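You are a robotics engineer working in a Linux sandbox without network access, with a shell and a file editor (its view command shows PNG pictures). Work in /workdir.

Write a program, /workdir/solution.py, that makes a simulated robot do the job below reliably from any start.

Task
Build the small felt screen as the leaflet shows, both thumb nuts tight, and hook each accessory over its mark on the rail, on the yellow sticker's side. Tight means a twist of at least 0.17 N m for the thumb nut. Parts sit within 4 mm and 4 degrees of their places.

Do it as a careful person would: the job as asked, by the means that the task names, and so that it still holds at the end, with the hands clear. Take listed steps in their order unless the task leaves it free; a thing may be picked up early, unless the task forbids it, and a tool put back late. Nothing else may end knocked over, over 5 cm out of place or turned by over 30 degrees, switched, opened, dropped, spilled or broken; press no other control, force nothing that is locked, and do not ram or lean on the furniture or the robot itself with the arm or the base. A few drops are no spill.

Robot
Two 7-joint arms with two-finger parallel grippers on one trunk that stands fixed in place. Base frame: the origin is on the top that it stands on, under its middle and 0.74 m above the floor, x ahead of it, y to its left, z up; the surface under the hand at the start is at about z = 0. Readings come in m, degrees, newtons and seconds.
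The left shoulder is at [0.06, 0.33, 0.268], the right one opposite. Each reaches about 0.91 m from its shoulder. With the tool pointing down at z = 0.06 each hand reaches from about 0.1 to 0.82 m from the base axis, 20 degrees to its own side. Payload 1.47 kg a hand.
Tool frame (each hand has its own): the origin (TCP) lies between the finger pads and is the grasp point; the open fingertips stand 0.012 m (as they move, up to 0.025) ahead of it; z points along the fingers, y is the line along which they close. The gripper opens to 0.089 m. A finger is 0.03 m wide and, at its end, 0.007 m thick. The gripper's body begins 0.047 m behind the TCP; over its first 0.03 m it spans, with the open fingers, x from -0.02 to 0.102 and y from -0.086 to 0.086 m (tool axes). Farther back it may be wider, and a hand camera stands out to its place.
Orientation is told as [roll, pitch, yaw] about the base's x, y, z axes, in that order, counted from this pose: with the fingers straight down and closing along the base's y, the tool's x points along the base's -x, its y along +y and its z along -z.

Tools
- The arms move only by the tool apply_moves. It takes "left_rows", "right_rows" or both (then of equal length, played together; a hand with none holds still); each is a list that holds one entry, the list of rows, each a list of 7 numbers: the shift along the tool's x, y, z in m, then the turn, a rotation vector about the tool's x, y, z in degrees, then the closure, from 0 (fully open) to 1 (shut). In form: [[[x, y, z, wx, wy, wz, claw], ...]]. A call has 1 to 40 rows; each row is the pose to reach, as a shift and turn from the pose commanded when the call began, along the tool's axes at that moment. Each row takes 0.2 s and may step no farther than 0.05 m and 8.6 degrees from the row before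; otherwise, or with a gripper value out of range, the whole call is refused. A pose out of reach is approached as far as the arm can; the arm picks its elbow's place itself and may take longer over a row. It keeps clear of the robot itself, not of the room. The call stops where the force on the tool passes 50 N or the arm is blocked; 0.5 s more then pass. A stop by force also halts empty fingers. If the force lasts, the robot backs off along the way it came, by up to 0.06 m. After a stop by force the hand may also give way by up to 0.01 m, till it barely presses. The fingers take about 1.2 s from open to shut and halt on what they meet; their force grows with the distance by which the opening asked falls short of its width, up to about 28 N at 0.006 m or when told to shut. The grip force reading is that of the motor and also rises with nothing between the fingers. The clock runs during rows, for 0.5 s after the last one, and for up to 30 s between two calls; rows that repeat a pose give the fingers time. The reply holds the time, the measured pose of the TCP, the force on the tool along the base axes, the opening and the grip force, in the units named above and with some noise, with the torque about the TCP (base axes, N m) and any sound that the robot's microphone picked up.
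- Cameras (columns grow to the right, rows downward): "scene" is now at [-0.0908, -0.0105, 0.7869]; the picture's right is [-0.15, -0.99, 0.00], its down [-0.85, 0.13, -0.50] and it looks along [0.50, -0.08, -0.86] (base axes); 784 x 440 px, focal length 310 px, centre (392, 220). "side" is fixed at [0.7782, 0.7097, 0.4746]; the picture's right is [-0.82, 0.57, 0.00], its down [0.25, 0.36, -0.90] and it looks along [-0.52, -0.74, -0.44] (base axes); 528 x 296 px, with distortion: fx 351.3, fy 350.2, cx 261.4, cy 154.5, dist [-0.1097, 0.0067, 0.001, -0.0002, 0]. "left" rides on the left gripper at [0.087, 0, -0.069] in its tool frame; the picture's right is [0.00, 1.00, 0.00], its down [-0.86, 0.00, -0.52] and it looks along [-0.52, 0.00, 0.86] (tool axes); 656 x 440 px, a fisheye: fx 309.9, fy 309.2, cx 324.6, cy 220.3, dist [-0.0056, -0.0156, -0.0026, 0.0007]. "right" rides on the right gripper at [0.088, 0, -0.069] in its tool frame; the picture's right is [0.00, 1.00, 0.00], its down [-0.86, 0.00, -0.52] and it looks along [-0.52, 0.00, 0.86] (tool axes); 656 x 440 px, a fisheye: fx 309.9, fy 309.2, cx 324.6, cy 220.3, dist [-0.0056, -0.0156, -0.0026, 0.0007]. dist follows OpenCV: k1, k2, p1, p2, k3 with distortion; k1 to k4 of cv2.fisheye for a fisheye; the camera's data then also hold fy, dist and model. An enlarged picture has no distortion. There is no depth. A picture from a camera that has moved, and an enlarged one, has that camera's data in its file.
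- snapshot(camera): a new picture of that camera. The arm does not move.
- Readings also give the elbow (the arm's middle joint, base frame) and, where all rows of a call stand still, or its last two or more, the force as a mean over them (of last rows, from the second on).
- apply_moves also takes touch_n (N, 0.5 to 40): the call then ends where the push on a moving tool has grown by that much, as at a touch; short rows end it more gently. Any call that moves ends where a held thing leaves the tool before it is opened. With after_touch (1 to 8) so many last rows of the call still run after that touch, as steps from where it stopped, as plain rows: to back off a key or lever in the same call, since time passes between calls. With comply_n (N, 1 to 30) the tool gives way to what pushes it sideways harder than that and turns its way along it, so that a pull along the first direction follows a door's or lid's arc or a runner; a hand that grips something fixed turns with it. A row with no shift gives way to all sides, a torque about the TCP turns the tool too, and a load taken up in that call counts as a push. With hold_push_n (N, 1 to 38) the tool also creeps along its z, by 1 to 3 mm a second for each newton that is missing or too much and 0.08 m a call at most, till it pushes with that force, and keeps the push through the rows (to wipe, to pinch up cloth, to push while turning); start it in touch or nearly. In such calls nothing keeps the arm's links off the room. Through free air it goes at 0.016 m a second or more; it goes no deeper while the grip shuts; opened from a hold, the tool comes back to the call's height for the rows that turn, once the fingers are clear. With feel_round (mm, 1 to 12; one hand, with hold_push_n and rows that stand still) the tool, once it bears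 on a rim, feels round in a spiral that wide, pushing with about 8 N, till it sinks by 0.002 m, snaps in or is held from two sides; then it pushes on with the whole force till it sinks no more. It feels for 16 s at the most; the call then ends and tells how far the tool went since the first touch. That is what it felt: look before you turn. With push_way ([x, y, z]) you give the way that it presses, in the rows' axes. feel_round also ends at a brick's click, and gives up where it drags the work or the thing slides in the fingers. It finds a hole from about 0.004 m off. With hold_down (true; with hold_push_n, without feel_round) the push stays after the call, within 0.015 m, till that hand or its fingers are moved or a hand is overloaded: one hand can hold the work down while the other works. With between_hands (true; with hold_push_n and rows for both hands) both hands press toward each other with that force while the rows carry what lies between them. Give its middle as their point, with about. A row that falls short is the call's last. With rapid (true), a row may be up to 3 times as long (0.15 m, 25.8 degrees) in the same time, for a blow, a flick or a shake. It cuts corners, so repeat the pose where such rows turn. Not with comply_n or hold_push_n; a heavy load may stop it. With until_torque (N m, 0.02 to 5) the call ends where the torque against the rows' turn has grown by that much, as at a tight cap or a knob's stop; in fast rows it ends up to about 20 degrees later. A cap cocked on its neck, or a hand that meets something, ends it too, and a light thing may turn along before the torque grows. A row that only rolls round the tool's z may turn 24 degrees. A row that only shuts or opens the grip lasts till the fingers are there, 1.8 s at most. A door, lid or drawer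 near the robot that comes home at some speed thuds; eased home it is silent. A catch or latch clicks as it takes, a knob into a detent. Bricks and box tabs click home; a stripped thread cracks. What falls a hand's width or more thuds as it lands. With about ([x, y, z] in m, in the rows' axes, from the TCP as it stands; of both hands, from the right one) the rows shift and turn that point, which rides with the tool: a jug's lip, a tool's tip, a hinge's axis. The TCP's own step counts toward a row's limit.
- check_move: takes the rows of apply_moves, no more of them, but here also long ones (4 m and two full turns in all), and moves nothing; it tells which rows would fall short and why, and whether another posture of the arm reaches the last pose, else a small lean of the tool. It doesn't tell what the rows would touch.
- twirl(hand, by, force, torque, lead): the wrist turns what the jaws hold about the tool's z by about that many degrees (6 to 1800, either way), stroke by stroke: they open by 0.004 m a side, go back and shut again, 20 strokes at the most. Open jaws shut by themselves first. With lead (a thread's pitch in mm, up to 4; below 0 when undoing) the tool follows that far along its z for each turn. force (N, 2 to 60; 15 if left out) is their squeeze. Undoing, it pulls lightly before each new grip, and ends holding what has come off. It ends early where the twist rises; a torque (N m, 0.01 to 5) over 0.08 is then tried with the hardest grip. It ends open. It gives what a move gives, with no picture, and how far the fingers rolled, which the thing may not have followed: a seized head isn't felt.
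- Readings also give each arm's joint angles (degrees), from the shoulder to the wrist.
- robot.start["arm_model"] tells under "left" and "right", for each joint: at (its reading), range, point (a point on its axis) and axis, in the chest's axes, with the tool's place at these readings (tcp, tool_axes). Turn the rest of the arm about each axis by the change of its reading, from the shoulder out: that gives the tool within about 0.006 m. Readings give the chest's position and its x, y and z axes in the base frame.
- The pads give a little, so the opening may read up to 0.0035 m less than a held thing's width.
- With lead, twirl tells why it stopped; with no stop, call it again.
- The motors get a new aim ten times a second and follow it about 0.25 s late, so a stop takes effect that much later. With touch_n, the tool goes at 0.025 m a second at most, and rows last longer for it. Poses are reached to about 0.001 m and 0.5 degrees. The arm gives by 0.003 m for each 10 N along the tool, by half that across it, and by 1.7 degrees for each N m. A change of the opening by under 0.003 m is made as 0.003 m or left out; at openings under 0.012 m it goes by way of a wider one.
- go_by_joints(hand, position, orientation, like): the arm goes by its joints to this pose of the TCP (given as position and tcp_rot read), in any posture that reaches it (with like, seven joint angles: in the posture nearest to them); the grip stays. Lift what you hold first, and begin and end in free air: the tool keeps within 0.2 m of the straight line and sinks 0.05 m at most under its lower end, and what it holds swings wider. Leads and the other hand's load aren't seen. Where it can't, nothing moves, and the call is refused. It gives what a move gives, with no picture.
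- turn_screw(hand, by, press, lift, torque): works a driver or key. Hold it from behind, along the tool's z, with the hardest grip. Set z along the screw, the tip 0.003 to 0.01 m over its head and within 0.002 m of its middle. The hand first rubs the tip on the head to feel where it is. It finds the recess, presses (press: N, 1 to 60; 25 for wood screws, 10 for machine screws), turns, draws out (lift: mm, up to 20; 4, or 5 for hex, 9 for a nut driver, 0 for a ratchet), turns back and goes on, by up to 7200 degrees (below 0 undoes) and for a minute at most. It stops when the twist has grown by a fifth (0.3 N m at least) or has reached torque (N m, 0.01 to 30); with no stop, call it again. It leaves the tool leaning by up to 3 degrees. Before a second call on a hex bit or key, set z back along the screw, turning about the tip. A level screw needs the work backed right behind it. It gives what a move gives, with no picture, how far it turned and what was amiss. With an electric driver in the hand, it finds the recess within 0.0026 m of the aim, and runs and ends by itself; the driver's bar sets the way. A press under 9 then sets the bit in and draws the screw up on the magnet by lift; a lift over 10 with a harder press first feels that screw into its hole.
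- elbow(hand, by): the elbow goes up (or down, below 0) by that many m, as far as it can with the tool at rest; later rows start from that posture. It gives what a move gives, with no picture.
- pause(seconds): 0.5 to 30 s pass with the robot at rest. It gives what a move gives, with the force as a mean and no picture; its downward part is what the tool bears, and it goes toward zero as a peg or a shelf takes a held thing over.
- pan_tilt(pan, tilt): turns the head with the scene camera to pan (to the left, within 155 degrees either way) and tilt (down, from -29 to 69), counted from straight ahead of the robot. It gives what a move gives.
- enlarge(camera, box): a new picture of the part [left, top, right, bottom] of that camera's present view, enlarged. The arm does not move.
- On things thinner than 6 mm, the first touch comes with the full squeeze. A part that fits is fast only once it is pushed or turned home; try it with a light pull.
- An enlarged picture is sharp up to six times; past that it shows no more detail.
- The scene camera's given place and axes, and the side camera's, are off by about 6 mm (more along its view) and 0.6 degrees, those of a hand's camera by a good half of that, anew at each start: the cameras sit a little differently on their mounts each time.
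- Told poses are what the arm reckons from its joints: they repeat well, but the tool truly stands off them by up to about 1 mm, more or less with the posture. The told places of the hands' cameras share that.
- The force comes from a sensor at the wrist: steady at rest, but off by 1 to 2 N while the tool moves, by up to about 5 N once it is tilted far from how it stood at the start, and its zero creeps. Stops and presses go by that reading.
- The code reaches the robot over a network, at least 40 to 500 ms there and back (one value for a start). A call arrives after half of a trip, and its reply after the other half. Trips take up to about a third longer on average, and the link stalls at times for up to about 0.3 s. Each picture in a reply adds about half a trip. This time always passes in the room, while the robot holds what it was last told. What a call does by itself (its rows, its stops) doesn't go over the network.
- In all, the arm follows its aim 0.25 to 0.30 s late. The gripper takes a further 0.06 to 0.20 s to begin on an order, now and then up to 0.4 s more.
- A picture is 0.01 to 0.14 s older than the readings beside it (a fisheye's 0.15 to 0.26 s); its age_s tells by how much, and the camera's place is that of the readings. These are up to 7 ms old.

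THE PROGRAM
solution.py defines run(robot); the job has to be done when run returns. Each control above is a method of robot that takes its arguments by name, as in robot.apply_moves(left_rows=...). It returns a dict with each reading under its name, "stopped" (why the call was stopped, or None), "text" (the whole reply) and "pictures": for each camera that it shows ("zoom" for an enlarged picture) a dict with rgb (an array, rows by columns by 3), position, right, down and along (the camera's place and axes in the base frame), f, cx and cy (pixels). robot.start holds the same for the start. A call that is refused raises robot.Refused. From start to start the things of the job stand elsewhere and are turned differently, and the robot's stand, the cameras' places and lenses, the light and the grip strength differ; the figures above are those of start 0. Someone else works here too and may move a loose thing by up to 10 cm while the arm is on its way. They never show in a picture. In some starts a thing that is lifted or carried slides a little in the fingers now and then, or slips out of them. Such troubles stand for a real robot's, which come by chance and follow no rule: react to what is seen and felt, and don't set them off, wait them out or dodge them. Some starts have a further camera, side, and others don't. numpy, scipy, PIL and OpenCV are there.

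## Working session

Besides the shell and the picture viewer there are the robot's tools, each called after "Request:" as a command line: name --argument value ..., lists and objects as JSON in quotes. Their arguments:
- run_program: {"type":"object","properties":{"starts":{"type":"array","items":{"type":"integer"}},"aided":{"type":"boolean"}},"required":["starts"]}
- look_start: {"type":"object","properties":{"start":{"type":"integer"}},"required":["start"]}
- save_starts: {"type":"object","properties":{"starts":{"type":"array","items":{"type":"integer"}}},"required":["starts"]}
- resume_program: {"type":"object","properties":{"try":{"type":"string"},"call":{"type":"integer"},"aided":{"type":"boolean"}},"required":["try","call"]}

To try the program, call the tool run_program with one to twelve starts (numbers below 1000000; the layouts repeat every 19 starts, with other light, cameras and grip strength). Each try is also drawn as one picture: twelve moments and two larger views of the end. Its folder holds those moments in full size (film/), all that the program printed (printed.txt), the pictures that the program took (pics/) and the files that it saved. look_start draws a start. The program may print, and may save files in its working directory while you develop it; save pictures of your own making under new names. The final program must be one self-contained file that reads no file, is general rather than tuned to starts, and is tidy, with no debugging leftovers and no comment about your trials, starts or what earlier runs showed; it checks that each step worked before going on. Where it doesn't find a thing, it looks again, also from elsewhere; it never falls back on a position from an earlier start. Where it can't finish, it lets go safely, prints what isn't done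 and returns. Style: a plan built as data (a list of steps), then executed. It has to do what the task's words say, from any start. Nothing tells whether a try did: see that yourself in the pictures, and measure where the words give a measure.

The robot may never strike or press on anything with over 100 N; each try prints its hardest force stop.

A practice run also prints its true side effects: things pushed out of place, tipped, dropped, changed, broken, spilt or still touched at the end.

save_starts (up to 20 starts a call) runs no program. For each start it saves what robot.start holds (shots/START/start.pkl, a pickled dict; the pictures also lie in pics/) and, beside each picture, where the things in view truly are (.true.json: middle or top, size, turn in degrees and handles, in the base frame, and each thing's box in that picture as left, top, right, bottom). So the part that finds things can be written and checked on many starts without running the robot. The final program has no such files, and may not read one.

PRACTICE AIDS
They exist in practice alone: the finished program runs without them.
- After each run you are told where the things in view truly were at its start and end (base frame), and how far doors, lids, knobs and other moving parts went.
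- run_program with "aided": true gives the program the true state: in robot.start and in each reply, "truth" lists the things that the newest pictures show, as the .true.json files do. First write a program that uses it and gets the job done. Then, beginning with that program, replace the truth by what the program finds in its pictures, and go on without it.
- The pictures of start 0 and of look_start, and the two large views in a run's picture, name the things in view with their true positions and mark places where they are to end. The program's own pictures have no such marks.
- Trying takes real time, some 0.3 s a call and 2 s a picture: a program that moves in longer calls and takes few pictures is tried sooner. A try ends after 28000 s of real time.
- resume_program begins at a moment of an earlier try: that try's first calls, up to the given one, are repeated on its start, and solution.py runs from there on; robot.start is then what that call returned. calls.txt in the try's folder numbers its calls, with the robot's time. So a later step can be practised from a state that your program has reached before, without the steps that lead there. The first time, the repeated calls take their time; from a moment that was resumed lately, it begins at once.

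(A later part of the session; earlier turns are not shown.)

```bash
cd /workdir && cat dev/src/40_motion.py dev/src/45_things.py
```

```text
# ---------------------------------------------------------------- the arms

def read_pose(reply, side):
    roll, pitch, yaw = reply[side + "_tcp_rot"]
    return frame(*reply[side + "_position"], yaw, pitch, roll) @ FINGERS_DOWN


def camera_pose(data):
    pose = frame(*data["position"])
    pose[:3, :3] = Rotation.from_matrix(np.transpose([data["right"], data["down"], data["along"]])).as_matrix()
    return pose


class Chain:
    """An arm's joints and links, from the robot's description of them."""

    def __init__(self, start, side):
        model, turn = start["arm_model"][side], np.array(start["chest axes"])
        self.rest = np.array(model["at"])
        self.limits = np.array(model["range"])
        self.points = np.array(model["point"]) @ turn + start["chest position"]
        self.axes = np.array(model["axis"]) @ turn
        self.axes /= lengths(self.axes)[:, None]
        self.twists = np.zeros((7, 4, 4))
        self.twists[:, :3, :3] = np.cross(np.eye(3), self.axes[:, None])
        self.twists[:, :3, 3] = np.cross(self.points, self.axes)
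        self.tool = read_pose(start, side)
        self.shoulder = self.points[1]
        shoulder, upper, elbow, wrist, flange = self.points[[1, 2, 3, 5, 6]]
        forearm = wrist + self.axes[4] * ((elbow - wrist) @ self.axes[4])
        limbs = [(1, shoulder, upper, 0.075), (3, elbow, forearm, 0.07), (3, forearm, wrist, 0.06),
                 (5, flange - 0.03 * self.tool[:3, 2], flange - 0.11 * self.tool[:3, 2], 0.05)]
        self.balls = [(link, np.linspace(a, b, int(lengths(b - a) / 0.05) + 2), radius)
                      for link, a, b, radius in limbs]

    def links(self, joints):
        """How each link has moved since the start, for a list of postures."""
        angles = np.radians(np.atleast_2d(joints) - self.rest)[..., None, None]
        moved = np.eye(4) + np.sin(angles) * self.twists + (1 - np.cos(angles)) * (self.twists @ self.twists)
        for joint in range(1, 7):
            moved[:, joint] = moved[:, joint - 1] @ moved[:, joint]
        return moved

    def tool_poses(self, joints):
        return self.links(joints)[:, 6] @ self.tool

    def limbs(self, joints):
        """Centres (by posture) and radii of balls that cover the arm."""
        links = self.links(joints)
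        centres = [carry_all(links[:, link], points) for link, points, _ in self.balls]
        return np.concatenate(centres, 1), np.concatenate([[radius] * len(p) for _, p, radius in self.balls])

    def postures(self, pose):
        """Postures that reach the pose with room to spare, those with the elbow highest first."""
        x, y = pose[:2, 3] - 0.2 * pose[:2, 2] - self.shoulder[:2]
        swivels = np.array([0.0, -25.0, 25.0, -50.0, 50.0])
        joints = np.tile([np.degrees(np.arctan2(y, x)) * self.axes[0, 2], 0, 0, 120, 0, 60, 0], (len(swivels), 1))
        joints[:, 2] = swivels
        joints[:, 0] -= swivels
        free = [0, 1, 3, 4, 5, 6]
        for turn in range(22):
            links = self.links(joints)
            tools = links[:, 6] @ self.tool
            axes = np.einsum("njab,jb->nja", links[..., :3, :3], self.axes)
            points = np.einsum("njab,jb->nja", links[..., :3, :3], self.points) + links[..., :3, 3]
            twist = Rotation.from_matrix(pose[:3, :3] @ tools[:, :3, :3].transpose(0, 2, 1)).as_rotvec()
            error = np.c_[pose[:3, 3] - tools[:, :3, 3], 0.2 * twist]
            if turn < 2:
                joints[:, 6] += np.degrees((twist * axes[:, 6]).sum(1))
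                continue
            if lengths(error).max() < 0.02 * MM:
                break
            slopes = np.concatenate([np.cross(axes, tools[:, None, :3, 3] - points), 0.2 * axes], 2)[:, free]
            step = np.linalg.solve(slopes @ slopes.transpose(0, 2, 1) + 1e-5 * np.eye(6), slopes @ error[..., None])
            joints[:, free] += np.degrees(step[..., 0] / np.maximum(np.abs(step).max(1) / 0.35, 1))
        joints = wrap(joints)
        spare = np.minimum(joints - self.limits[:, 0], self.limits[:, 1] - joints) > (5, 5, 5, 5, 5, 5, 9)
        return joints[(lengths(error) < 0.2 * MM) & spare.all(1) & (joints[:, 3] > 32) & (np.abs(joints[:, 4]) < 100)]


class Arm:
    """Moves one arm and takes pictures with its camera."""

    def __init__(self, robot, side):
        self.robot, self.side = robot, side
        self.chain = Chain(robot.start, side)
        self.read(robot.start)
        self.aim = self.pose
        self.closure = 0.0
        self.lens = robot.start["pictures"][side]
        self.mount = inverse(self.pose) @ camera_pose(self.lens)
        self.load = self.hold = None
        self.base = Obstacles()
        self.base.add(frame(*self.chain.shoulder[:2]), (0, 0, 0), (0, 0, 0.15), 0.062)
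        self.base.add(frame(*self.chain.shoulder), (0, 0, -0.07), (0, 0, 0), 0.095)

    def read(self, reply):
        self.reply = reply
        self.pose = read_pose(reply, self.side)
        self.joints = np.array(reply[self.side + "_joint angles"], float)
        self.force = np.array(reply.get(self.side + "_mean force", reply[self.side + "_force"]), float)
        self.width = reply[self.side + "_width"]

    def call(self, control, **arguments):
        """Runs one of the robot's controls and tells why it stopped, if it did."""
        try:
            self.read(getattr(self.robot, control)(**arguments))
        except self.robot.Refused as refusal:
            raise Refusal(f"the {self.side} arm cannot do that ({refusal})") from None
        self.aim, stopped = self.pose, self.reply["stopped"]
        log("  " + control, self.side, {k: v for k, v in arguments.items() if np.ndim(v) == 0 and k != "hand"} or "", show(self.pose), self.force, self.width, stopped or "", level=2)  #D
        if self.load and (self.width < 2.5 * MM or "left the tool" in (stopped or "")):
            thing, self.load = self.load, None
            log("SLIPPED", thing.name, "after", self.reply["t"] - DEBUG["lifted"], "s", show(self.pose @ self.hold), "from", show(thing.pose))  #D
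            if lengths((self.pose @ self.hold - thing.pose)[:2, 3]) > 0.06:
                thing.pose = level(self.pose @ self.hold)
            thing.lost = True
            raise Mishap(f"the {thing.name} slipped out of the fingers")
        return stopped

    def play(self, rows, **options):
        """Runs rows of shift and turn, and keeps track of the pose that the arm aims at."""
        aim, before = self.aim @ nudge(rows[-1]), self.force
        rows = [[*map(float, row[:3]), *map(float, np.degrees(row[3:])), self.closure] for row in rows]
        stopped = self.call("apply_moves", **{self.side + "_rows": [rows]}, **options)
        distance, angle = gap_between(self.pose, aim)
        pressing = lengths(self.force - before) > 1.5 and distance < 8 * MM
        if not stopped and (pressing or (distance < 1.6 * MM and angle < 0.7)):
            self.aim = aim
        return stopped

    def move(self, goal, pace=20 * MM, rest=1, **options):
        """Goes straight to the pose, by pace for each row, and rests there for some rows."""
        way = as_vector(inverse(self.aim) @ goal)
        count = int(np.clip(np.ceil(max(lengths(way[:3]) / pace, np.degrees(lengths(way[3:])) / 6)), 1, 40 - rest))
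        return self.play([way * min(row / count, 1) for row in range(1, count + rest + 1)], **options)

    def reach(self, goal, pace=20 * MM, **options):
        """As move, but the arm has to get there."""
        stopped = self.move(goal, pace, **options)
        distance, angle = gap_between(self.pose, goal)
        if stopped or distance > 3 * MM or angle > 2:
            raise Setback(f"the {self.side} hand fell short ({stopped or 'out of reach'})")

    def steer(self, goal, point, pace=2 * MM, **options):
        """Goes to the pose, and shifts the hand till the point (in its axes) is over its place."""
        aim = goal
        for _ in range(3):
            self.reach(aim, pace, **options)
            miss = (carry(goal, point) - carry(self.pose, point)) * (1, 1, 0)
            if np.abs(miss).max() < 0.55 * MM:
                break
            aim = shifted(aim, miss * 0.8)

    def rise(self, height, pace=8 * MM, **options):
        self.reach(raised(self.aim, height), pace, **options)

    def open_to(self, width):
        self.closure = float(np.clip(1 - width / FULL_OPENING, 0, 1))
        self.play(np.zeros((3, 6)))

    def swing(self, joints):
        """Goes to the posture joint by joint, in hops that are short enough to be nearly straight."""
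        count = int(np.max(np.abs(joints - self.joints) / (35, 25, 35, 30, 35, 35, 120))) + 1
        for hop in np.linspace(self.joints, joints, count + 1)[1:]:
            goal = self.chain.tool_poses(hop)[0]
            turn = Rotation.from_matrix((goal @ FINGERS_DOWN)[:3, :3]).as_euler("xyz", degrees=True)
            try:
                stopped = self.call("go_by_joints", hand=self.side, position=goal[:3, 3].tolist(),
                                    orientation=turn.tolist(), like=hop.tolist())
            except Refusal:
                log("NOTE hop refused", self.side, show(goal))  #D
                stopped = self.move(goal, touch_n=10)
            if stopped or gap_between(self.pose, goal)[0] > 10 * MM:
                raise Setback(f"the {self.side} arm was stopped ({stopped or 'out of reach'})")

    def photograph(self, covers, points=None, margin=15 * MM):
        """The camera's whole view, or an enlarged picture round the points."""
        view = View(self.lens, self.pose @ self.mount)
        if points is None:
            data = self.robot.snapshot(camera=self.side)["pictures"][self.side]
        else:
            points = np.atleast_2d(points)
            pixels = np.clip(view.project(points), 0, view.size)
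            half = np.ptp(pixels, axis=0).max() / 2 + margin / view.pixel_size(points.mean(0))
            half = np.clip(half, 50, view.size[1] / 2)
            middle = np.clip((pixels.min(0) + pixels.max(0)) / 2, half, view.size - half)
            box = [int(value) for value in (*(middle - half), *(middle + half))]
            data = self.robot.enlarge(camera=self.side, box=box)["pictures"]["zoom"]
        hand = self.hand_and_load(camera=False)
        return Picture(data, view.eye, lambda: hand + covers())

    def hand_and_load(self, camera=True):
        """Their shapes and poses."""
        load = [(self.load.shape, self.pose @ self.hold)] if self.load else []
        return [(gripper_shape(round(self.width, 3), camera), self.pose), *load]


# ---------------------------------------------------------------- free space

class Obstacles:
    """Boxes with a rounded margin, which also serve as balls and upright rods."""

    def __init__(self):
        self.poses, self.halves, self.radii = np.zeros((0, 4, 4)), np.zeros((0, 3)), np.zeros(0)

    def add(self, pose, low, high, radius=0.0):
        low, high = np.array(low, float), np.array(high, float)
        self.poses = np.vstack([self.poses, [shifted(pose, pose[:3, :3] @ (low + high) / 2)]])
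        self.halves = np.vstack([self.halves, (high - low) / 2])
        self.radii = np.r_[self.radii, radius]

    def add_thing(self, shape, pose):
        for low, high in shape.solids():
            self.add(pose, low, high)
        return self

    def add_limbs(self, chain, joints):
        centres, radii = chain.limbs(joints)
        for centre, radius in zip(centres[0], radii):
            self.add(frame(*centre), (0, 0, 0), (0, 0, 0), radius + 15 * MM)
        return self

    def distance(self, points, radii=0.0):
        """The least gap between the points, or balls round them, and the obstacles; 0.1 at most."""
        points, least = points.reshape(-1, 3).T.copy(), 0.1
        radii = np.tile(radii, points.shape[1] // np.size(radii))
        middles = self.poses[:, :3, 3]
        bounds = lengths(middles - np.clip(middles, points.min(1), points.max(1))) - lengths(self.halves) - self.radii
        for index in np.argsort(bounds):
            if bounds[index] - radii.max() > least:
                break
            local = self.poses[index, :3, :3].T @ (points - middles[index, :, None])
            beyond = np.abs(local) - self.halves[index, :, None]
            gaps = np.sqrt((np.maximum(beyond, 0) ** 2).sum(0)) + np.minimum(beyond.max(0), 0) - radii
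            least = min(least, gaps.min() - self.radii[index])
        return least


# ---------------------------------------------------------------- the things of the job

@dataclass(eq=False)
class Grip:
    """One way to hold a thing: the tool's pose in the thing's axes."""
    pose: np.ndarray
    width: float
    cost: float
    for_fitting: bool

    @property
    def opening(self):
        return round(self.width + 13 * MM, 3)

    def eased(self):
        """The grip itself and then, unless it is for fitting, with less and less of the pads on the thing."""
        easings = [(0, 0)] if self.for_fitting else itertools.product((0, 3, 6, 9), (0, -4, 4, -9, 9))
        for back, aside in sorted(easings, key=lambda easing: np.abs(easing).sum()):
            yield replace(self, pose=self.pose @ frame(aside * MM, 0, -back * MM), cost=self.cost + (back + abs(aside)) / 7)


def fitting_grips(floor, width, yaws, leans):
    """Grips from above with the fingertips down to a height (mm), leaning about the closing line."""
    for yaw, lean in itertools.product(yaws, {*leans, *np.negative(leans)}):
        share = np.sin(np.radians(lean)) * MM
        tips = frame(yaw=yaw) @ frame(-14 * share, 0, floor * MM + 16 * abs(share), pitch=lean)
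        yield Grip(tips @ FINGERS_DOWN @ frame(z=-fingertip_reach(width * MM)), width * MM, 0.0, True)


def grips_all_round(point, width, yaws=(0, 180), roll=0):
    """Grips on a point (mm) from all round the closing line: the thing's y, turned by yaw and roll."""
    for yaw, lean in itertools.product(yaws, range(0, 360, 15)):
        pinch = frame(*np.array(point) * MM, roll=roll) @ frame(yaw=yaw, pitch=lean) @ FINGERS_DOWN
        yield Grip(pinch @ frame(z=11 * MM - fingertip_reach(width * MM)), width * MM, 0.5, False)


class Thing:
    """turns are the yaws at which it looks the same, sights the points (mm) that fix its pose, and
    tumbles the pitches and rolls at which it can lie on the table other than upright.

    pose is where it is or, while it is lost, where it most likely is.
    """

    def __init__(self, shape, turns=(0,), sights=(), tumbles=(), grips=()):
        self.shape, self.turns = shape, turns
        self.sights = np.array(sights) * MM
        rests = sorted([frame(), *(frame(pitch=pitch, roll=roll) for pitch, roll in tumbles)], key=tilt)
        self.rests = [raised(rest, -carry(rest, shape.corners())[:, 2].min()) for rest in rests[1:]]
        self.rests.insert(0, frame())
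        self.grips = list(itertools.chain(*grips))
        self.name, self.pose, self.lost = None, None, False

    def offset(self, pose, other, points=None):
        """How far the points, or else the corners, at one pose lie from those at the other."""
        points = self.shape.corners() if points is None else points
        return min(lengths(carry(pose @ frame(yaw=turn), points) - carry(other, points)).max() for turn in self.turns)

    def shows_yaw(self, pose):
        return len(self.turns) < 3 or abs(pose[2, 2]) < 0.9

    def usable_grips(self, poses, fitting=False):
        """The grips to which a hand can come down at all these poses, each with its cost; the cheapest first."""
        own, usable = Obstacles().add_thing(self.shape, frame()), []

        def is_free(grip):
            shut, opened = (carry(grip.pose, gripper_shape(width).skin) for width in (grip.width, grip.opening))
            return all(carry(pose, shut)[:, 2].min() > 1.2 * MM for pose in poses) and all(
                own.distance(opened + pose[2, :3] * height) > 1 * MM for pose in poses for height in (0, 0.02, 0.04))

        for grip in self.grips:
            hands = np.array(poses) @ grip.pose
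            leans = [180 - tilt(hand) for hand in hands]
            if grip.for_fitting >= fitting and max(leans) < 62 and np.abs(hands[:, 2, 1]).max() < 0.35:
                usable += [(eased.cost + np.mean(leans) / 14, eased)
                           for eased in itertools.islice(filter(is_free, grip.eased()), 1)]
        return sorted(usable, key=lambda entry: entry[0])


def accessory(colour, width, height, depth, rim):
    shape = accessory_shape(colour, width, height, depth, rim)
    profile = ConvexHull(shape.corners()[:, 1:])
    rolls = [np.degrees(np.arctan2(-y, -z)) for (y, z, _), ends in zip(profile.equations, profile.simplices)
             if z > -0.99 and lengths(np.subtract(*profile.points[ends])) > 18 * MM]
    return Thing(shape, sights=[(0, -10, height - 10)], tumbles=[(90, 0), (-90, 0), *((0, roll) for roll in rolls)],
                 grips=[fitting_grips(height - 14, 27, (0, 180), (0, 14, 28)), grips_all_round((0, 0, height - 8), 27),
                        *(grips_all_round((0, -12, z), width - 1, (90, 270)) for z in (height - 12, height / 3))])


def long_part(shape, sight, rolls, floor):
    """A part that lies along x. Two hands can hold it at once, a little to either side of its middle."""
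    _, width, height = np.ptp(shape.corners(), axis=0) / MM
    grips = [fitting_grips(floor, width, (0, 180), (0, 14))]
    for x in (-40, 40):
        grips += [grips_all_round((x, 0, min(floor + 11, height - 5)), width), grips_all_round((x, 0, height / 2), height, roll=90)]
    return Thing(shape, (0, 180), [(-135, 0, sight), (135, 0, sight)], [(0, roll) for roll in rolls], grips)


def post():
    grips = []
    for width, yaws in ((20, (0, 180)), (26, (90, 270))):
        grips += [fitting_grips(124, width, yaws, (0, 14, 28)), grips_all_round((0, 0, 138), width, yaws)]
    return Thing(post_shape(), (0, 180), [(0, 0, 150)], [(0, 90), (90, 0)], grips)


def nut():
    turns = range(0, 360, 30)
    return Thing(nut_shape(), turns, [(0, 0, 15)], [(0, 68), (0, 90), (0, 180)],
                 [fitting_grips(6, 25, turns, (0,)), grips_all_round((0, 0, 16), 25, turns)])


def make_things():
    things = {
        "leaflet": Thing(leaflet_shape()),
        "foot": Thing(foot_shape(), sights=[(-150, 12.5, 25), (150, 12.5, 25)]),
        "post holder": Thing(post_holder_shape(), (0, 180)),
        "panel holder": Thing(panel_holder_shape(), (0, 180)),
        "first post": post(),
        "second post": post(),
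        "grey panel": long_part(panel_shape("grey"), 55, [90], 38),
        "blue panel": long_part(panel_shape("blue"), 55, [90], 38),
        "rail": long_part(rail_shape(), 14, [90, 180], 2),
        "first nut": nut(),
        "second nut": nut(),
        "pen cup": accessory("red", 46, 93, 41, 75),
        "card pocket": accessory("yellow", 50, 68, 31, 40),
        "clip dish": accessory("green", 48, 53, 47, 20),
        "headset hook": accessory("purple", 26, 73, 48, 0),
    }
    for name, thing in things.items():
        thing.name = name
    return things


# What is looked for as one group at the start, with each member's place in it.
GROUPS = [
    {"leaflet": frame()},
    {"foot": frame()},
    {"blue panel": frame(0, 0.024, 0.012), "grey panel": frame(0, -0.024, 0.012), "panel holder": frame()},
    {"post holder": frame(), "first post": frame(0, -0.035, 0.012), "second post": frame(0, 0.035, 0.012)},
    *({name: frame()} for name in ("rail", "pen cup", "card pocket", "clip dish", "headset hook",
                                   "first nut", "second nut")),
]


def leader(group):
    return next(iter(group))
```

```bash
cd /workdir && cat dev/src/50_bench.py
```

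```text
# ---------------------------------------------------------------- getting about and finding things

SAFE_HEIGHT = 0.40
ON_TABLE = (5, 5, 0.7, 0.1, 0.1, 4)
FROM_AFAR = (5, 5, 3, 0.1, 0.1, 4)
LEANING = (5, 5, 8, 6, 6, 4)
OVERLOOKS = (30, -10, -45), (55, 10, -28, -60)


class Bench:
    """The arms and what is known of the things; moves the hands through free space and looks."""

    def __init__(self, robot):
        self.robot = robot
        self.arms = [Arm(robot, "right"), Arm(robot, "left")]
        self.things = make_things()
        self.groups = [dict(group) for group in GROUPS]
        self.body = {arm: self.body_seen_by(arm) for arm in self.arms}

    def other(self, arm):
        return self.arms[arm is self.arms[0]]

    def standing(self, but=()):
        held = [arm.load for arm in self.arms]
        return [thing for thing in self.things.values()
                if thing.pose is not None and thing not in held and thing not in but]

    def covers(self):
        return [(thing.shape, thing.pose) for thing in self.standing()]

    def body_seen_by(self, arm):
        """What an arm has to keep clear of on the robot: the head's mast and the other arm at rest."""
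        body, other = Obstacles(), self.other(arm)
        body.add(frame(), (-0.03, 0, 0), (0, 0, 0.8), 0.045)
        body.add(frame(), (0, -0.03, 0.1), (0.07, 0.03, 0.17))
        body.add(frame(*other.chain.shoulder[:2]), (0, 0, 0), (0, 0, 0.15), 0.075)
        body.add(frame(*other.chain.shoulder), (0, 0, -0.06), (0, 0, 0), 0.14)
        return body.add_limbs(other.chain, other.chain.postures(self.lookout(other, 70))[0])

    def obstacles(self, but=(), extra=()):
        """The things, and the room behind the leaflet, where other work stands."""
        obstacles = Obstacles()
        for shape, pose in [(thing.shape, thing.pose) for thing in self.standing(but)] + list(extra):
            obstacles.add_thing(shape, pose)
        if self.things["leaflet"].pose is not None:
            obstacles.add(self.things["leaflet"].pose, (-0.9, 0.1, 0), (0.9, 0.6, 0.3))
        return obstacles

    def clearance(self, arm, postures, obstacles, opening=None, loaded=True):
        """The least gap that the arm, its gripper and its load keep at these postures."""
        tools, limbs = arm.chain.tool_poses(postures), arm.chain.limbs(postures)
        hand = carry_all(tools, gripper_shape(round(arm.width if opening is None else opening, 3)).skin)
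        lowest = hand[..., 2].min()
        gaps = [obstacles.distance(hand), obstacles.distance(*limbs), self.body[arm].distance(hand),
                self.body[arm].distance(*limbs), arm.base.distance(hand)]
        if loaded and arm.load:
            load = carry_all(tools @ arm.hold, arm.load.shape.skin)
            gaps += [obstacles.distance(load), self.body[arm].distance(load) + 10 * MM, arm.base.distance(load)]
            lowest = min(lowest, load[..., 2].min())
        return min(*gaps, 10 * lowest, lowest + 15 * MM)

    def overhead(self, arm, joints, height, pull):
        """A posture like this one with the hand at least so high, and drawn toward the roomy middle
        of its range by the share pull, or by more if it takes that."""
        pose = arm.chain.tool_poses(joints)[0]
        if pose[2, 3] >= height and not pull:
            return joints
        inward = (0.44, 0.6 * arm.chain.shoulder[1]) - pose[:2, 3]
        for share in np.linspace(pull, 1, 5):
            postures = arm.chain.postures(shifted(pose, [*share * inward, max(0, height - pose[2, 3])]))
            postures = [posture for posture in postures if np.abs(posture - joints).max() < 100]
            if postures:
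                return min(postures, key=lambda posture: lengths(posture - joints))
        return joints

    def routes(self, arm, goal):
        """Ways to the pose, from direct to roundabout, each with its stops, its least gap and
        the gap wished for."""
        other = self.other(arm)
        obstacles = self.obstacles(extra=other.hand_and_load()).add_limbs(other.chain, other.joints)
        here = self.clearance(arm, arm.joints, obstacles)
        hang = carry(arm.hold, arm.load.shape.corners())[:, 2].max() if arm.load else 0.025
        lowest = 0.115 + hang if gap_between(arm.pose, goal)[0] > 0.08 else 0.0
        heights = [lowest, *(height for height in (0.22, 0.3, 0.38, 0.46) if height > lowest)]
        ends = sorted(arm.chain.postures(goal), key=lambda end: abs(end[2]) + abs(end[6] - arm.joints[6]) / 8)
        for pulls, end in itertools.product(((0, 0), (0.4, 0), (0, 0.4), (0.4, 0.4), (0.9, 0.9)), ends[:2]):
            enough = min(25 * MM, 0.8 * here, 0.8 * self.clearance(arm, end, obstacles))
            for height in heights:
                stops = [arm.joints, self.overhead(arm, arm.joints, height, pulls[0]),
                         self.overhead(arm, end, height, pulls[1]), end]
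                legs = [np.linspace(a, b, int(np.abs(b - a).max() / 3) + 2) for a, b in zip(stops, stops[1:])]
                gap = min(self.clearance(arm, leg, obstacles) for leg in legs)
                if gap >= min(3 * MM, here - 1 * MM):
                    yield stops, gap, enough

    def travel(self, arm, goal):
        """Takes the hand to the pose by the lowest way that keeps well clear of everything."""
        best = -np.inf, None
        for stops, gap, enough in self.routes(arm, goal):
            best = max(best, (gap, stops), key=lambda route: route[0])
            if gap >= enough > 0:
                break
        log("travel", arm.side, show(goal), "gap", best[0])  #D
        if best[1] is None:
            raise Setback(f"there is no free way for the {arm.side} hand")
        for stop in best[1][1:]:
            if np.abs(stop - arm.joints).max() > 3:
                arm.swing(stop)
        arm.reach(goal)

    def lookout(self, arm, azimuth):
        """The pose high over the table from which a hand overlooks it, turned outward by azimuth."""
        x, y = arm.chain.shoulder[:2]
        return frame(x, y, SAFE_HEIGHT, azimuth * np.sign(y)) @ frame(0.4, yaw=180, pitch=22) @ FINGERS_DOWN

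    def park(self, arm):
        goal = self.lookout(arm, 70)
        if gap_between(arm.pose, goal)[0] > 0.02:
            self.travel(arm, goal)

    def viewpoint(self, arm, point, yaw, distance, aside):
        """A free pose from which the hand's camera sees the point, as near to this yaw as can be."""
        obstacles = self.obstacles()
        ray = np.array([-0.3, aside, 1.0]) / np.hypot(1.044, aside)
        turns = [(turn, tilt, more) for turn in (0, 180, 45, -45, 90, -90, 135, -135)
                 for tilt in (0, -18, 18, -35, 35) for more in (0, 0.04, 0.09, 0.16)]
        for turn, tilt, more in sorted(turns, key=lambda t: min(abs(t[0]), 70) / 25 + abs(t[1]) / 18 + t[2] / 0.05):
            pose = frame(*point, yaw + turn, tilt) @ FINGERS_DOWN @ frame(*-(arm.mount[:3, 3] + (distance + more) * ray))
            postures, eye = arm.chain.postures(pose), (pose @ arm.mount)[:3, 3]
            if (len(postures) and self.clearance(arm, postures[0], obstacles) > 18 * MM
                    and obstacles.distance(np.linspace(eye, point, 30)[:-6]) > 4 * MM):
                return pose
        raise Setback(f"the {arm.side} hand's camera cannot get near enough")

    def look(self, arm, point, yaw, distance, margin, aside=0.0):
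        self.travel(arm, self.viewpoint(arm, point, yaw, distance, aside))
        return arm.photograph(self.covers, point, margin)

    def best_match(self, pictures, shape, guess, distance, angle, doubt=ON_TABLE):
        """The rating and the pose near the guess that goes best with the pictures."""
        starts = [guess]
        for picture in pictures:
            starts += itertools.islice(search(picture, shape, guess, distance, angle), 2)
        poses = [fit(pictures, shape, start, doubt, 3 * MM) for start in starts]
        best = max(((likeness(pictures, shape, pose), pose) for pose in poses), key=lambda match: match[0])
        for picture in pictures * (len(pictures) < 4): dump("match", picture, (shape, best[1]))  #D
        log("match", best[0], show(best[1]), "moved", show(inverse(guess) @ best[1]))  #D
        return best

    def group_shape(self, group):
        if len(group) == 1 and np.allclose(group[leader(group)], frame()):
            return self.things[leader(group)].shape
        shape = Shape()
        for name, place in group.items():
            shape.include(self.things[name].shape, place)
        return shape

    def set_group(self, group, pose):
        for name, place in group.items():
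            self.things[name].pose = None if pose is None else pose @ place

    def group_of(self, thing):
        return next(group for group in self.groups if thing.name in group)

    def regroup(self, thing, group, place):
        del self.group_of(thing)[thing.name]
        group[thing.name] = place
        self.groups = [other for other in self.groups if other and other is not group] + [group]

    def lose(self, thing, reason):
        """Has the thing looked for again, and apart from it what it stood with."""
        for name in self.group_of(thing):
            self.things[name].lost = True
        self.regroup(thing, {}, frame())
        return Mishap(f"the {thing.name} {reason}")

    def overlook(self, azimuths):
        """Pictures of the table from high up, by both hands' cameras."""
        pictures = []
        for arm in self.arms:
            self.park(self.other(arm))
            for azimuth in azimuths:
                self.travel(arm, self.lookout(arm, azimuth))
                pictures.append(arm.photograph(self.covers))
        return pictures

    def pick_out(self, pictures, group, rests):
        """The poses on the whole table that look like the group; the best first, by how well the
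        pictures agree on them."""
        thing, shape = self.things[leader(group)], self.group_shape(group)
        others, finds = self.obstacles(), []
        for (index, picture), rest in itertools.product(enumerate(pictures), rests):
            starts = search(picture, shape, shifted(rest, (0.42, -0.1, 0)), 0.7, 180 * thing.shows_yaw(rest))
            free = (start for start in itertools.islice(starts, 40) if others.distance(carry(start, shape.skin)) > -11 * MM)
            for start in itertools.islice(free, 3):
                pose = fit([picture], shape, start, FROM_AFAR, 4 * MM)
                pose[2] = start[2]
                seen = fit([picture], shape, pose, FROM_AFAR, 3 * MM)
                rating, in_view = picture.edge_agreement(shape, seen)
                rating *= picture.colour_agreement(shape, seen) * min(1, in_view / 0.7)
                finds.append((rating * (1 - picture.spill(shape, pose)) ** 2, index, pose))

        def score(rating, _, pose):
            return rating * sum(max([rating ** 2 for rating, source, other in finds
                                     if source == index and thing.offset(pose, other) < 30 * MM], default=0)
                                for index in range(len(pictures)))

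        ranked = []
        for find in sorted(finds, key=lambda find: -score(*find)):
            if score(*find) > 0.02 and all(lengths(carry(find[2] - pose, shape.middle)) > 30 * MM for pose in ranked):
                ranked.append(find[2])
                if len(ranked) < 4: log("pick out", thing.name, score(*find), show(find[2]))  #D
        return ranked

    def inspect(self, group, guess, rests, distance):
        """Searches round the guess in a pair of near views, and tells whether the group is there."""
        thing, shape = self.things[leader(group)], self.group_shape(group)
        self.set_group(group, guess)
        middle, margin = carry(guess, shape.middle), distance + lengths(shape.corners() - shape.middle).max()
        arm = min(self.arms, key=lambda arm: abs(lengths((middle - arm.chain.shoulder)[:2]) - 0.35))
        self.park(self.other(arm))
        try:
            pictures = [self.look(arm, middle, heading(guess), np.clip(1.6 * margin, 0.2, 0.3), margin, aside)
                        for aside in (-0.35, 0.35)]
        except Setback:
            return False
        starts = [guess] + [shifted(rest, (middle - carry(rest, shape.middle)) * (1, 1, 0))
                            for rest in rests if np.abs(rest[2] - guess[2]).max() > 0.003]
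        matches = [self.best_match(pictures, shape, start, distance, 180 * thing.shows_yaw(start)) for start in starts]
        for _, pose in sorted(matches, key=lambda match: -match[0])[:3]:
            leaning = fit(pictures, shape, pose, LEANING, 8 * MM, frame(*carry(pose, shape.middle)))
            matches.append((likeness(pictures, shape, leaning) - 0.08, leaning))
        rating, pose = max(matches, key=lambda match: match[0] + 0.1 * (tilt(match[1]) < 10))
        log("INSPECT", thing.name, rating, show(pose), "of", np.array([m[0] for m in matches]), off_truth(thing, pose @ group[thing.name]))  #D
        for picture in pictures: dump("inspect", picture, (shape, pose)); stash(thing.name, picture, pose=pose, width=arm.width)  #D
        self.set_group(group, pose if rating > 0.5 else None)
        return rating > 0.5

    def guesses(self, group, rests):
        """Where a group may be and how far from there: where it was last, then wherever it seems
        to be in pictures of the whole table, then in more of them from elsewhere."""
        name, pictures = leader(group), []
        if self.things[name].pose is not None:
            yield self.things[name].pose @ inverse(group[name]), 0.11
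        for azimuths in OVERLOOKS:
            self.set_group(group, None)
            pictures += self.overlook(azimuths)
            yield from ((pose, 0.06) for pose in self.pick_out(pictures, group, rests)[:4])

    def locate(self, group, rests):
        """Makes sure where a group is. One that is not to be found stays lost and has no pose."""
        found = any(self.inspect(group, guess, rests, distance) for guess, distance in self.guesses(group, rests))
        for name in group:
            self.things[name].lost = not found
        if not found:
            self.set_group(group, None)

    def survey(self):
        """Finds the things and sets the hands' cameras right."""
        for arm in self.arms:
            arm.rise(SAFE_HEIGHT - arm.pose[2, 3], 20 * MM)
        pictures = []
        for azimuths in OVERLOOKS:
            missing = [group for group in self.groups if self.things[leader(group)].pose is None]
            pictures += self.overlook(azimuths) if missing else []
            for group in missing:
                self.set_group(group, next(iter(self.pick_out(pictures, group, [frame()])), None))
        for name in ("leaflet", "foot"):
            if self.things[name].pose is None:
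                raise Setback(f"the {name} is not to be seen")
        for arm in self.arms[::-1]:
            self.calibrate(arm)
        for group in self.groups[2:]:
            self.locate(group, [frame()])

    def calibrate(self, arm):
        """Corrects the camera's mount by views of the foot, or of a nearer thing, from all round."""
        self.park(self.other(arm))
        handy = arm.chain.shoulder * (1, 0.5, 0) + (0.35, 0, 0)
        nearest = sorted((thing for thing in self.standing() if thing.shape.colour in HUES),
                         key=lambda thing: lengths(thing.pose[:3, 3] - handy))
        for thing in [self.things["foot"], *nearest]:
            point = min(carry(thing.pose, thing.sights), key=lambda point: lengths(point - handy))
            if lengths((point - arm.chain.shoulder)[:2]) > 0.58:
                continue
            pictures, poses = [], []
            for turn, distance in ((0, 0.3), (90, 0.17), (180, 0.3), (270, 0.17), (180, 0.17)):
                try:
                    picture = self.look(arm, point, heading(thing.pose) + turn, distance, distance / 2.5)
                except Setback:
                    continue
                rating, pose = self.best_match([picture], thing.shape, thing.pose, 25 * MM, 5, (5, 5, 4, 0.4, 0.4, 3))
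                if rating > 0.4:
                    pictures.append(picture)
                    poses.append(pose)
            if len(pictures) >= 3:
                correction, thing.pose = fit_mount(pictures, thing.shape, poses)
                arm.mount = arm.mount @ correction
                return
        raise Setback(f"the {arm.side} hand's camera could not be set right")
```

```bash
cd /workdir && cat dev/src/60_hands.py
```

```text
# ---------------------------------------------------------------- picking up and putting down

HELD_FAST = (1, 0.4, 0.2, 0.3, 0.15, 0.3)
HELD_LOOSE = (2, 0.6, 3, 0.6, 3, 0.6)


@dataclass
class Choice:
    """Which arm takes which thing by which grip, and where to."""
    cost: float = np.inf
    thing: Thing = None
    arm: Arm = None
    grip: Grip = None
    goal: np.ndarray = None


def cheapest(choices):
    return min(choices, key=lambda choice: choice.cost, default=Choice())


class Handler(Bench):
    """Chooses grips, takes things up and sets them down."""

    def __init__(self, robot):
        super().__init__(robot)
        self.failures = collections.defaultdict(list)
        self.last_try = None

    def effort(self, arm, pose, opening, obstacles, rise=0.05):
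        """How awkward it is for the arm to come down to this pose; infinite where it can't."""
        stops = []
        for height in np.linspace(0, rise, int(rise / 0.1) + 2):
            postures = arm.chain.postures(raised(pose, height))
            if not len(postures):
                return np.inf
            stops.append(min(postures, key=lambda posture: lengths(posture - stops[-1])) if stops else postures[0])
        way = np.vstack([np.linspace(a, b, 4) for a, b in zip(stops, stops[1:])])
        gap = self.clearance(arm, way, obstacles, opening, loaded=False)
        if gap < 1 * MM or np.abs(np.diff(stops, axis=0)).max() > 60:
            return np.inf
        swivel, bend, roll = np.abs(way[:, 2]).max(), way[:, 3], np.abs(way[:, 6]).max()
        return (max(0, 14 - gap / MM) / 3 + swivel / 60 + max(0, bend.max() - 163) / 8 + max(0, 80 - bend.min()) / 25
                + max(0, roll - 145) / 30)

    def choose(self, thing, pose, goals, fitting):
        """The easiest way to take the thing from the pose to one of the goals, which all lie alike."""
        if not goals:
            return Choice()
        obstacles = self.obstacles([thing])
        rise = self.free_height(carry(goals[0], thing.shape.skin), obstacles) + 20 * MM
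        best, efforts = Choice(), {}

        def effort(arm, hand, opening, rise=0.05):
            key = arm, (hand.round(4) + 0.0).tobytes(), opening
            if key not in efforts:
                efforts[key] = self.effort(arm, hand, opening, obstacles, rise)
            return efforts[key]

        for (cost, grip), arm in itertools.product(thing.usable_grips([pose, goals[0]], fitting), self.arms):
            cost += self.grudge(thing, arm, pose @ grip.pose)
            if cost < best.cost:
                cost += effort(arm, pose @ grip.pose, grip.opening)
            for goal in goals:
                if cost < best.cost:
                    total = cost + effort(arm, goal @ grip.pose, grip.opening, rise)
                    best = cheapest([best, Choice(total, thing, arm, grip, goal)])
        return best

    def grudge(self, thing, arm, hand):
        """What speaks against a hand's pose: that the same or a similar one has failed."""
        return sum(0.8 + 3 * max(0, 1 - gap_between(hand, failed)[1] / 40)
                   for failed in self.failures[thing, arm])

    def close_views(self, arm, thing, yaw):
        aside = 0.3 * (len(thing.sights) > 1)
        return [self.look(arm, point, yaw, 0.2, 0.07, aside) for point in carry(thing.pose, thing.sights)]

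    def update(self, thing, rating, pose):
        """Takes over a pose that the pictures confirm; else the thing counts as lost."""
        if rating < 0.35:
            raise self.lose(thing, "is not where it was")
        thing.pose = pose

    def take(self, choice):
        """Looks at the thing from near by, grips it and lifts it clear."""
        thing, arm, grip = choice.thing, choice.arm, choice.grip
        self.last_try = thing, arm, thing.pose @ grip.pose
        log("TAKE", thing.name, arm.side, choice.cost, show(grip.pose))  #D
        self.park(self.other(arm))
        arm.open_to(grip.opening)
        pictures = self.close_views(arm, thing, heading(thing.pose @ grip.pose @ FINGERS_DOWN))
        self.update(thing, *self.best_match(pictures, thing.shape, thing.pose, 20 * MM, 12 * thing.shows_yaw(thing.pose)))
        rise = carry(thing.pose, thing.shape.corners())[:, 2].max() + 50 * MM - (thing.pose @ grip.pose)[2, 3]
        self.travel(arm, raised(thing.pose @ grip.pose, rise))
        picture = arm.photograph(self.covers, carry(thing.pose @ grip.pose, (0, 0, 0.015)), 50 * MM)
        pose = fit([picture], thing.shape, thing.pose, (1, 1, 0.4, 0.1, 0.1, 0.3), 2 * MM)
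        dump("last look", picture, (thing.shape, pose))  #D
        log("last look", rate([picture], thing.shape, pose), show(inverse(thing.pose) @ pose), off_truth(thing, pose))  #D
        self.update(thing, rate([picture], thing.shape, pose), pose)
        self.regroup(thing, {}, frame())
        self.grasp(arm, thing, grip)
        self.withdraw(arm)

    @staticmethod
    def grasp(arm, thing, grip):
        """Goes the last bit to the thing and shuts the fingers on it."""
        thing.lost = True
        arm.reach(thing.pose @ grip.pose, 4 * MM, touch_n=6)
        arm.open_to(0)
        if not -4.5 * MM < arm.width - grip.width < 2 * MM:
            raise Setback(f"the grip on the {thing.name} failed")
        arm.load, arm.hold, thing.lost = thing, inverse(arm.pose) @ thing.pose, False
        arm.hold[1, 3] = inverse(grip.pose)[1, 3]
        DEBUG["lifted"] = arm.reply.get("t", 0)  #D

    def check_hold(self, arm, pictures):
        """Measures how the load sits in the fingers; it may have slid down or swung in them.

        A panel is squashed by the grip and seen edge on, so only its sideways place shows.
        """
        thing, held, pinch = arm.load, arm.pose @ arm.hold, arm.pose @ frame(z=0.015)

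        def sag(pose):
            return np.abs(carry(pose - held, thing.shape.corners())[:, 2]).max()

        if "panel" in thing.name:
            shape, pose = panel_shape("plain", min(arm.width / MM, 9)), held
            shape.members = thing.shape.members
        else:
            shape = thing.shape
            poses = [fit(pictures, shape, raised(held, -drop * MM), HELD_LOOSE, 2.5 * MM, pinch) for drop in (0, 4, 8)]
            pose = max(poses, key=lambda pose: rate(pictures, shape, pose) - 8 * sag(pose))
        loose = pose  #D
        if sag(pose) < 3.2 * MM:
            pose = fit(pictures, shape, held, HELD_FAST, 2.5 * MM, pinch)
        else: log("NOTE slide", thing.name, arm.reply.get("t", 0) - DEBUG["lifted"], show(inverse(held) @ pose), off_truth(thing, pose))  #D
        log("hold", rate(pictures, shape, pose), show(inverse(held) @ pose), "sag", sag(loose) * 1e3, off_truth(thing, pose).lower() if "panel" in thing.name else off_truth(thing, pose))  #D
        for picture in pictures: dump("hold", picture, (shape, pose))  #D
        arm.hold = inverse(arm.pose) @ pose

    @staticmethod
    def free_height(points, obstacles):
        """How far the points have to rise to be clear of the obstacles."""
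        heights = np.arange(30 * MM, 0.2, 10 * MM)
        return next((height for height in heights if obstacles.distance(points + (0, 0, height)) > 20 * MM), 0.2)

    def withdraw(self, arm):
        """Lifts the hand straight up till it is clear, or its load is."""
        skin = carry(arm.hold, arm.load.shape.skin) if arm.load else gripper_shape(round(arm.width, 3)).skin
        arm.move(raised(arm.aim, self.free_height(carry(arm.pose, skin), self.obstacles())), 5 * MM)

    def release(self, arm):
        """Lets go of what is between the fingers and lifts the hand clear."""
        if arm.load:
            arm.load.pose, arm.load = arm.pose @ arm.hold, None
        if arm.closure == 1:
            arm.open_to(arm.width + 12 * MM)
        self.withdraw(arm)

    def free_spots(self, thing, rest, near, extra):
        """Poses for the thing on the table amid the other things, the roomiest and nearest first."""
        obstacles = self.obstacles([thing], extra)
        corners = [carry(other.pose, other.shape.corners())[:, :2] for other in self.standing([self.things["leaflet"]])]
        amid = Delaunay(np.vstack([*corners, *(arm.chain.shoulder[:2] for arm in self.arms)]))
        centred, spots = shifted(rest, carry(rest, thing.shape.middle) * (-1, -1, 0)), []
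        for x, y, yaw in itertools.product(np.arange(0.14, 0.6, 0.03), np.arange(-0.6, 0.6, 0.03), range(0, 360, 45)):
            pose = frame(x, y, 0, yaw) @ centred
            if amid.find_simplex(carry(pose, thing.shape.corners())[:, :2]).min() >= 0:
                gap = obstacles.distance(carry(pose, thing.shape.skin[::3]))
                cramped = max(0, 0.26 - min(lengths((x, y) - arm.chain.shoulder[:2]) for arm in self.arms))
                if gap > 20 * MM:
                    spots.append((lengths((x, y) - near[:2]) + 8 * max(0, 0.07 - gap) + 8 * cramped, pose))
        return [pose for _, pose in sorted(spots, key=lambda spot: spot[0])]

    def set_down(self, arm, spot):
        """Stands the load on the table; it has to be looked at again before it is taken."""
        thing = arm.load
        self.travel(arm, raised(spot @ inverse(arm.hold), 40 * MM))
        thing.pose = spot
        self.check_hold(arm, [arm.photograph(self.covers)])
        arm.move(raised(spot @ inverse(arm.hold), 12 * MM), 4 * MM, touch_n=4)
        if not arm.move(raised(arm.aim, -22 * MM), 1 * MM, rest=0, touch_n=3):
            raise Setback(f"the {thing.name} does not reach the table")
        log("set down", thing.name, show(inverse(spot) @ arm.pose @ arm.hold), arm.force)  #D
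        self.release(arm)
        thing.pose, thing.lost = spot, True

    def meetings(self, giver, taker):
        """Grips for the taker that are nearer to the load's top than the giver's, each with a pose
        of the load in the air at which both hands lean down toward it."""
        thing, held = giver.load, inverse(giver.hold)
        hand = Obstacles().add_thing(gripper_shape(round(giver.width, 3)), held)
        for rest in thing.rests:
            for _, grip in thing.usable_grips([rest]):
                up, across = -held[:3, 2] - grip.pose[:3, 2], held[:3, 2] - grip.pose[:3, 2]
                skin = carry(grip.pose, gripper_shape(grip.opening).skin)
                if not 0.5 < lengths(across) < 1.5 or hand.distance(skin) < 20 * MM:
                    continue
                up, across = up / lengths(up), across / lengths(across) * np.sign(taker.chain.shoulder[1])
                turned = frame()
                turned[:3, :3] = np.cross(across, up), across, up
                turned[:3, 3] = -carry(turned, (held + grip.pose)[:3, 3] / 2)
                for x, yaw in itertools.product((0.36, 0.28, 0.44), (0, 30, -30)):
                    yield grip, frame(x, 0, 0.36, yaw) @ turned

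    def hand_over(self, giver):
        """Passes the load to the other hand, which gets it more nearly upright."""
        taker, thing, obstacles = self.other(giver), giver.load, self.obstacles()
        for grip, pose in self.meetings(giver, taker):
            if (self.effort(giver, pose @ inverse(giver.hold), giver.width, obstacles) < 4
                    and self.effort(taker, pose @ grip.pose, grip.opening, obstacles) < 4):
                break
        else:
            raise Setback(f"the {thing.name} cannot be turned over")
        self.travel(giver, pose @ inverse(giver.hold))
        taker.open_to(grip.opening)
        self.travel(taker, pose @ grip.pose @ frame(z=-0.07))
        picture = taker.photograph(giver.hand_and_load)
        thing.pose = fit([picture], thing.shape, giver.pose @ giver.hold, (2, 3, 3, 1, 2, 1), 8 * MM,
                         pose @ frame(*thing.shape.middle))
        dump("meeting", picture, (thing.shape, thing.pose))  #D
        log("meeting", rate([picture], thing.shape, thing.pose), show(inverse(giver.pose @ giver.hold) @ thing.pose), off_truth(thing, thing.pose))  #D
        try:
            self.grasp(taker, thing, grip)
        finally:
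            leaver = giver if taker.load else taker
            leaver.load = None
            leaver.open_to(min(leaver.width + 13 * MM, FULL_OPENING))
            leaver.move(leaver.aim @ frame(z=-0.07), 8 * MM)
            self.park(leaver)
```

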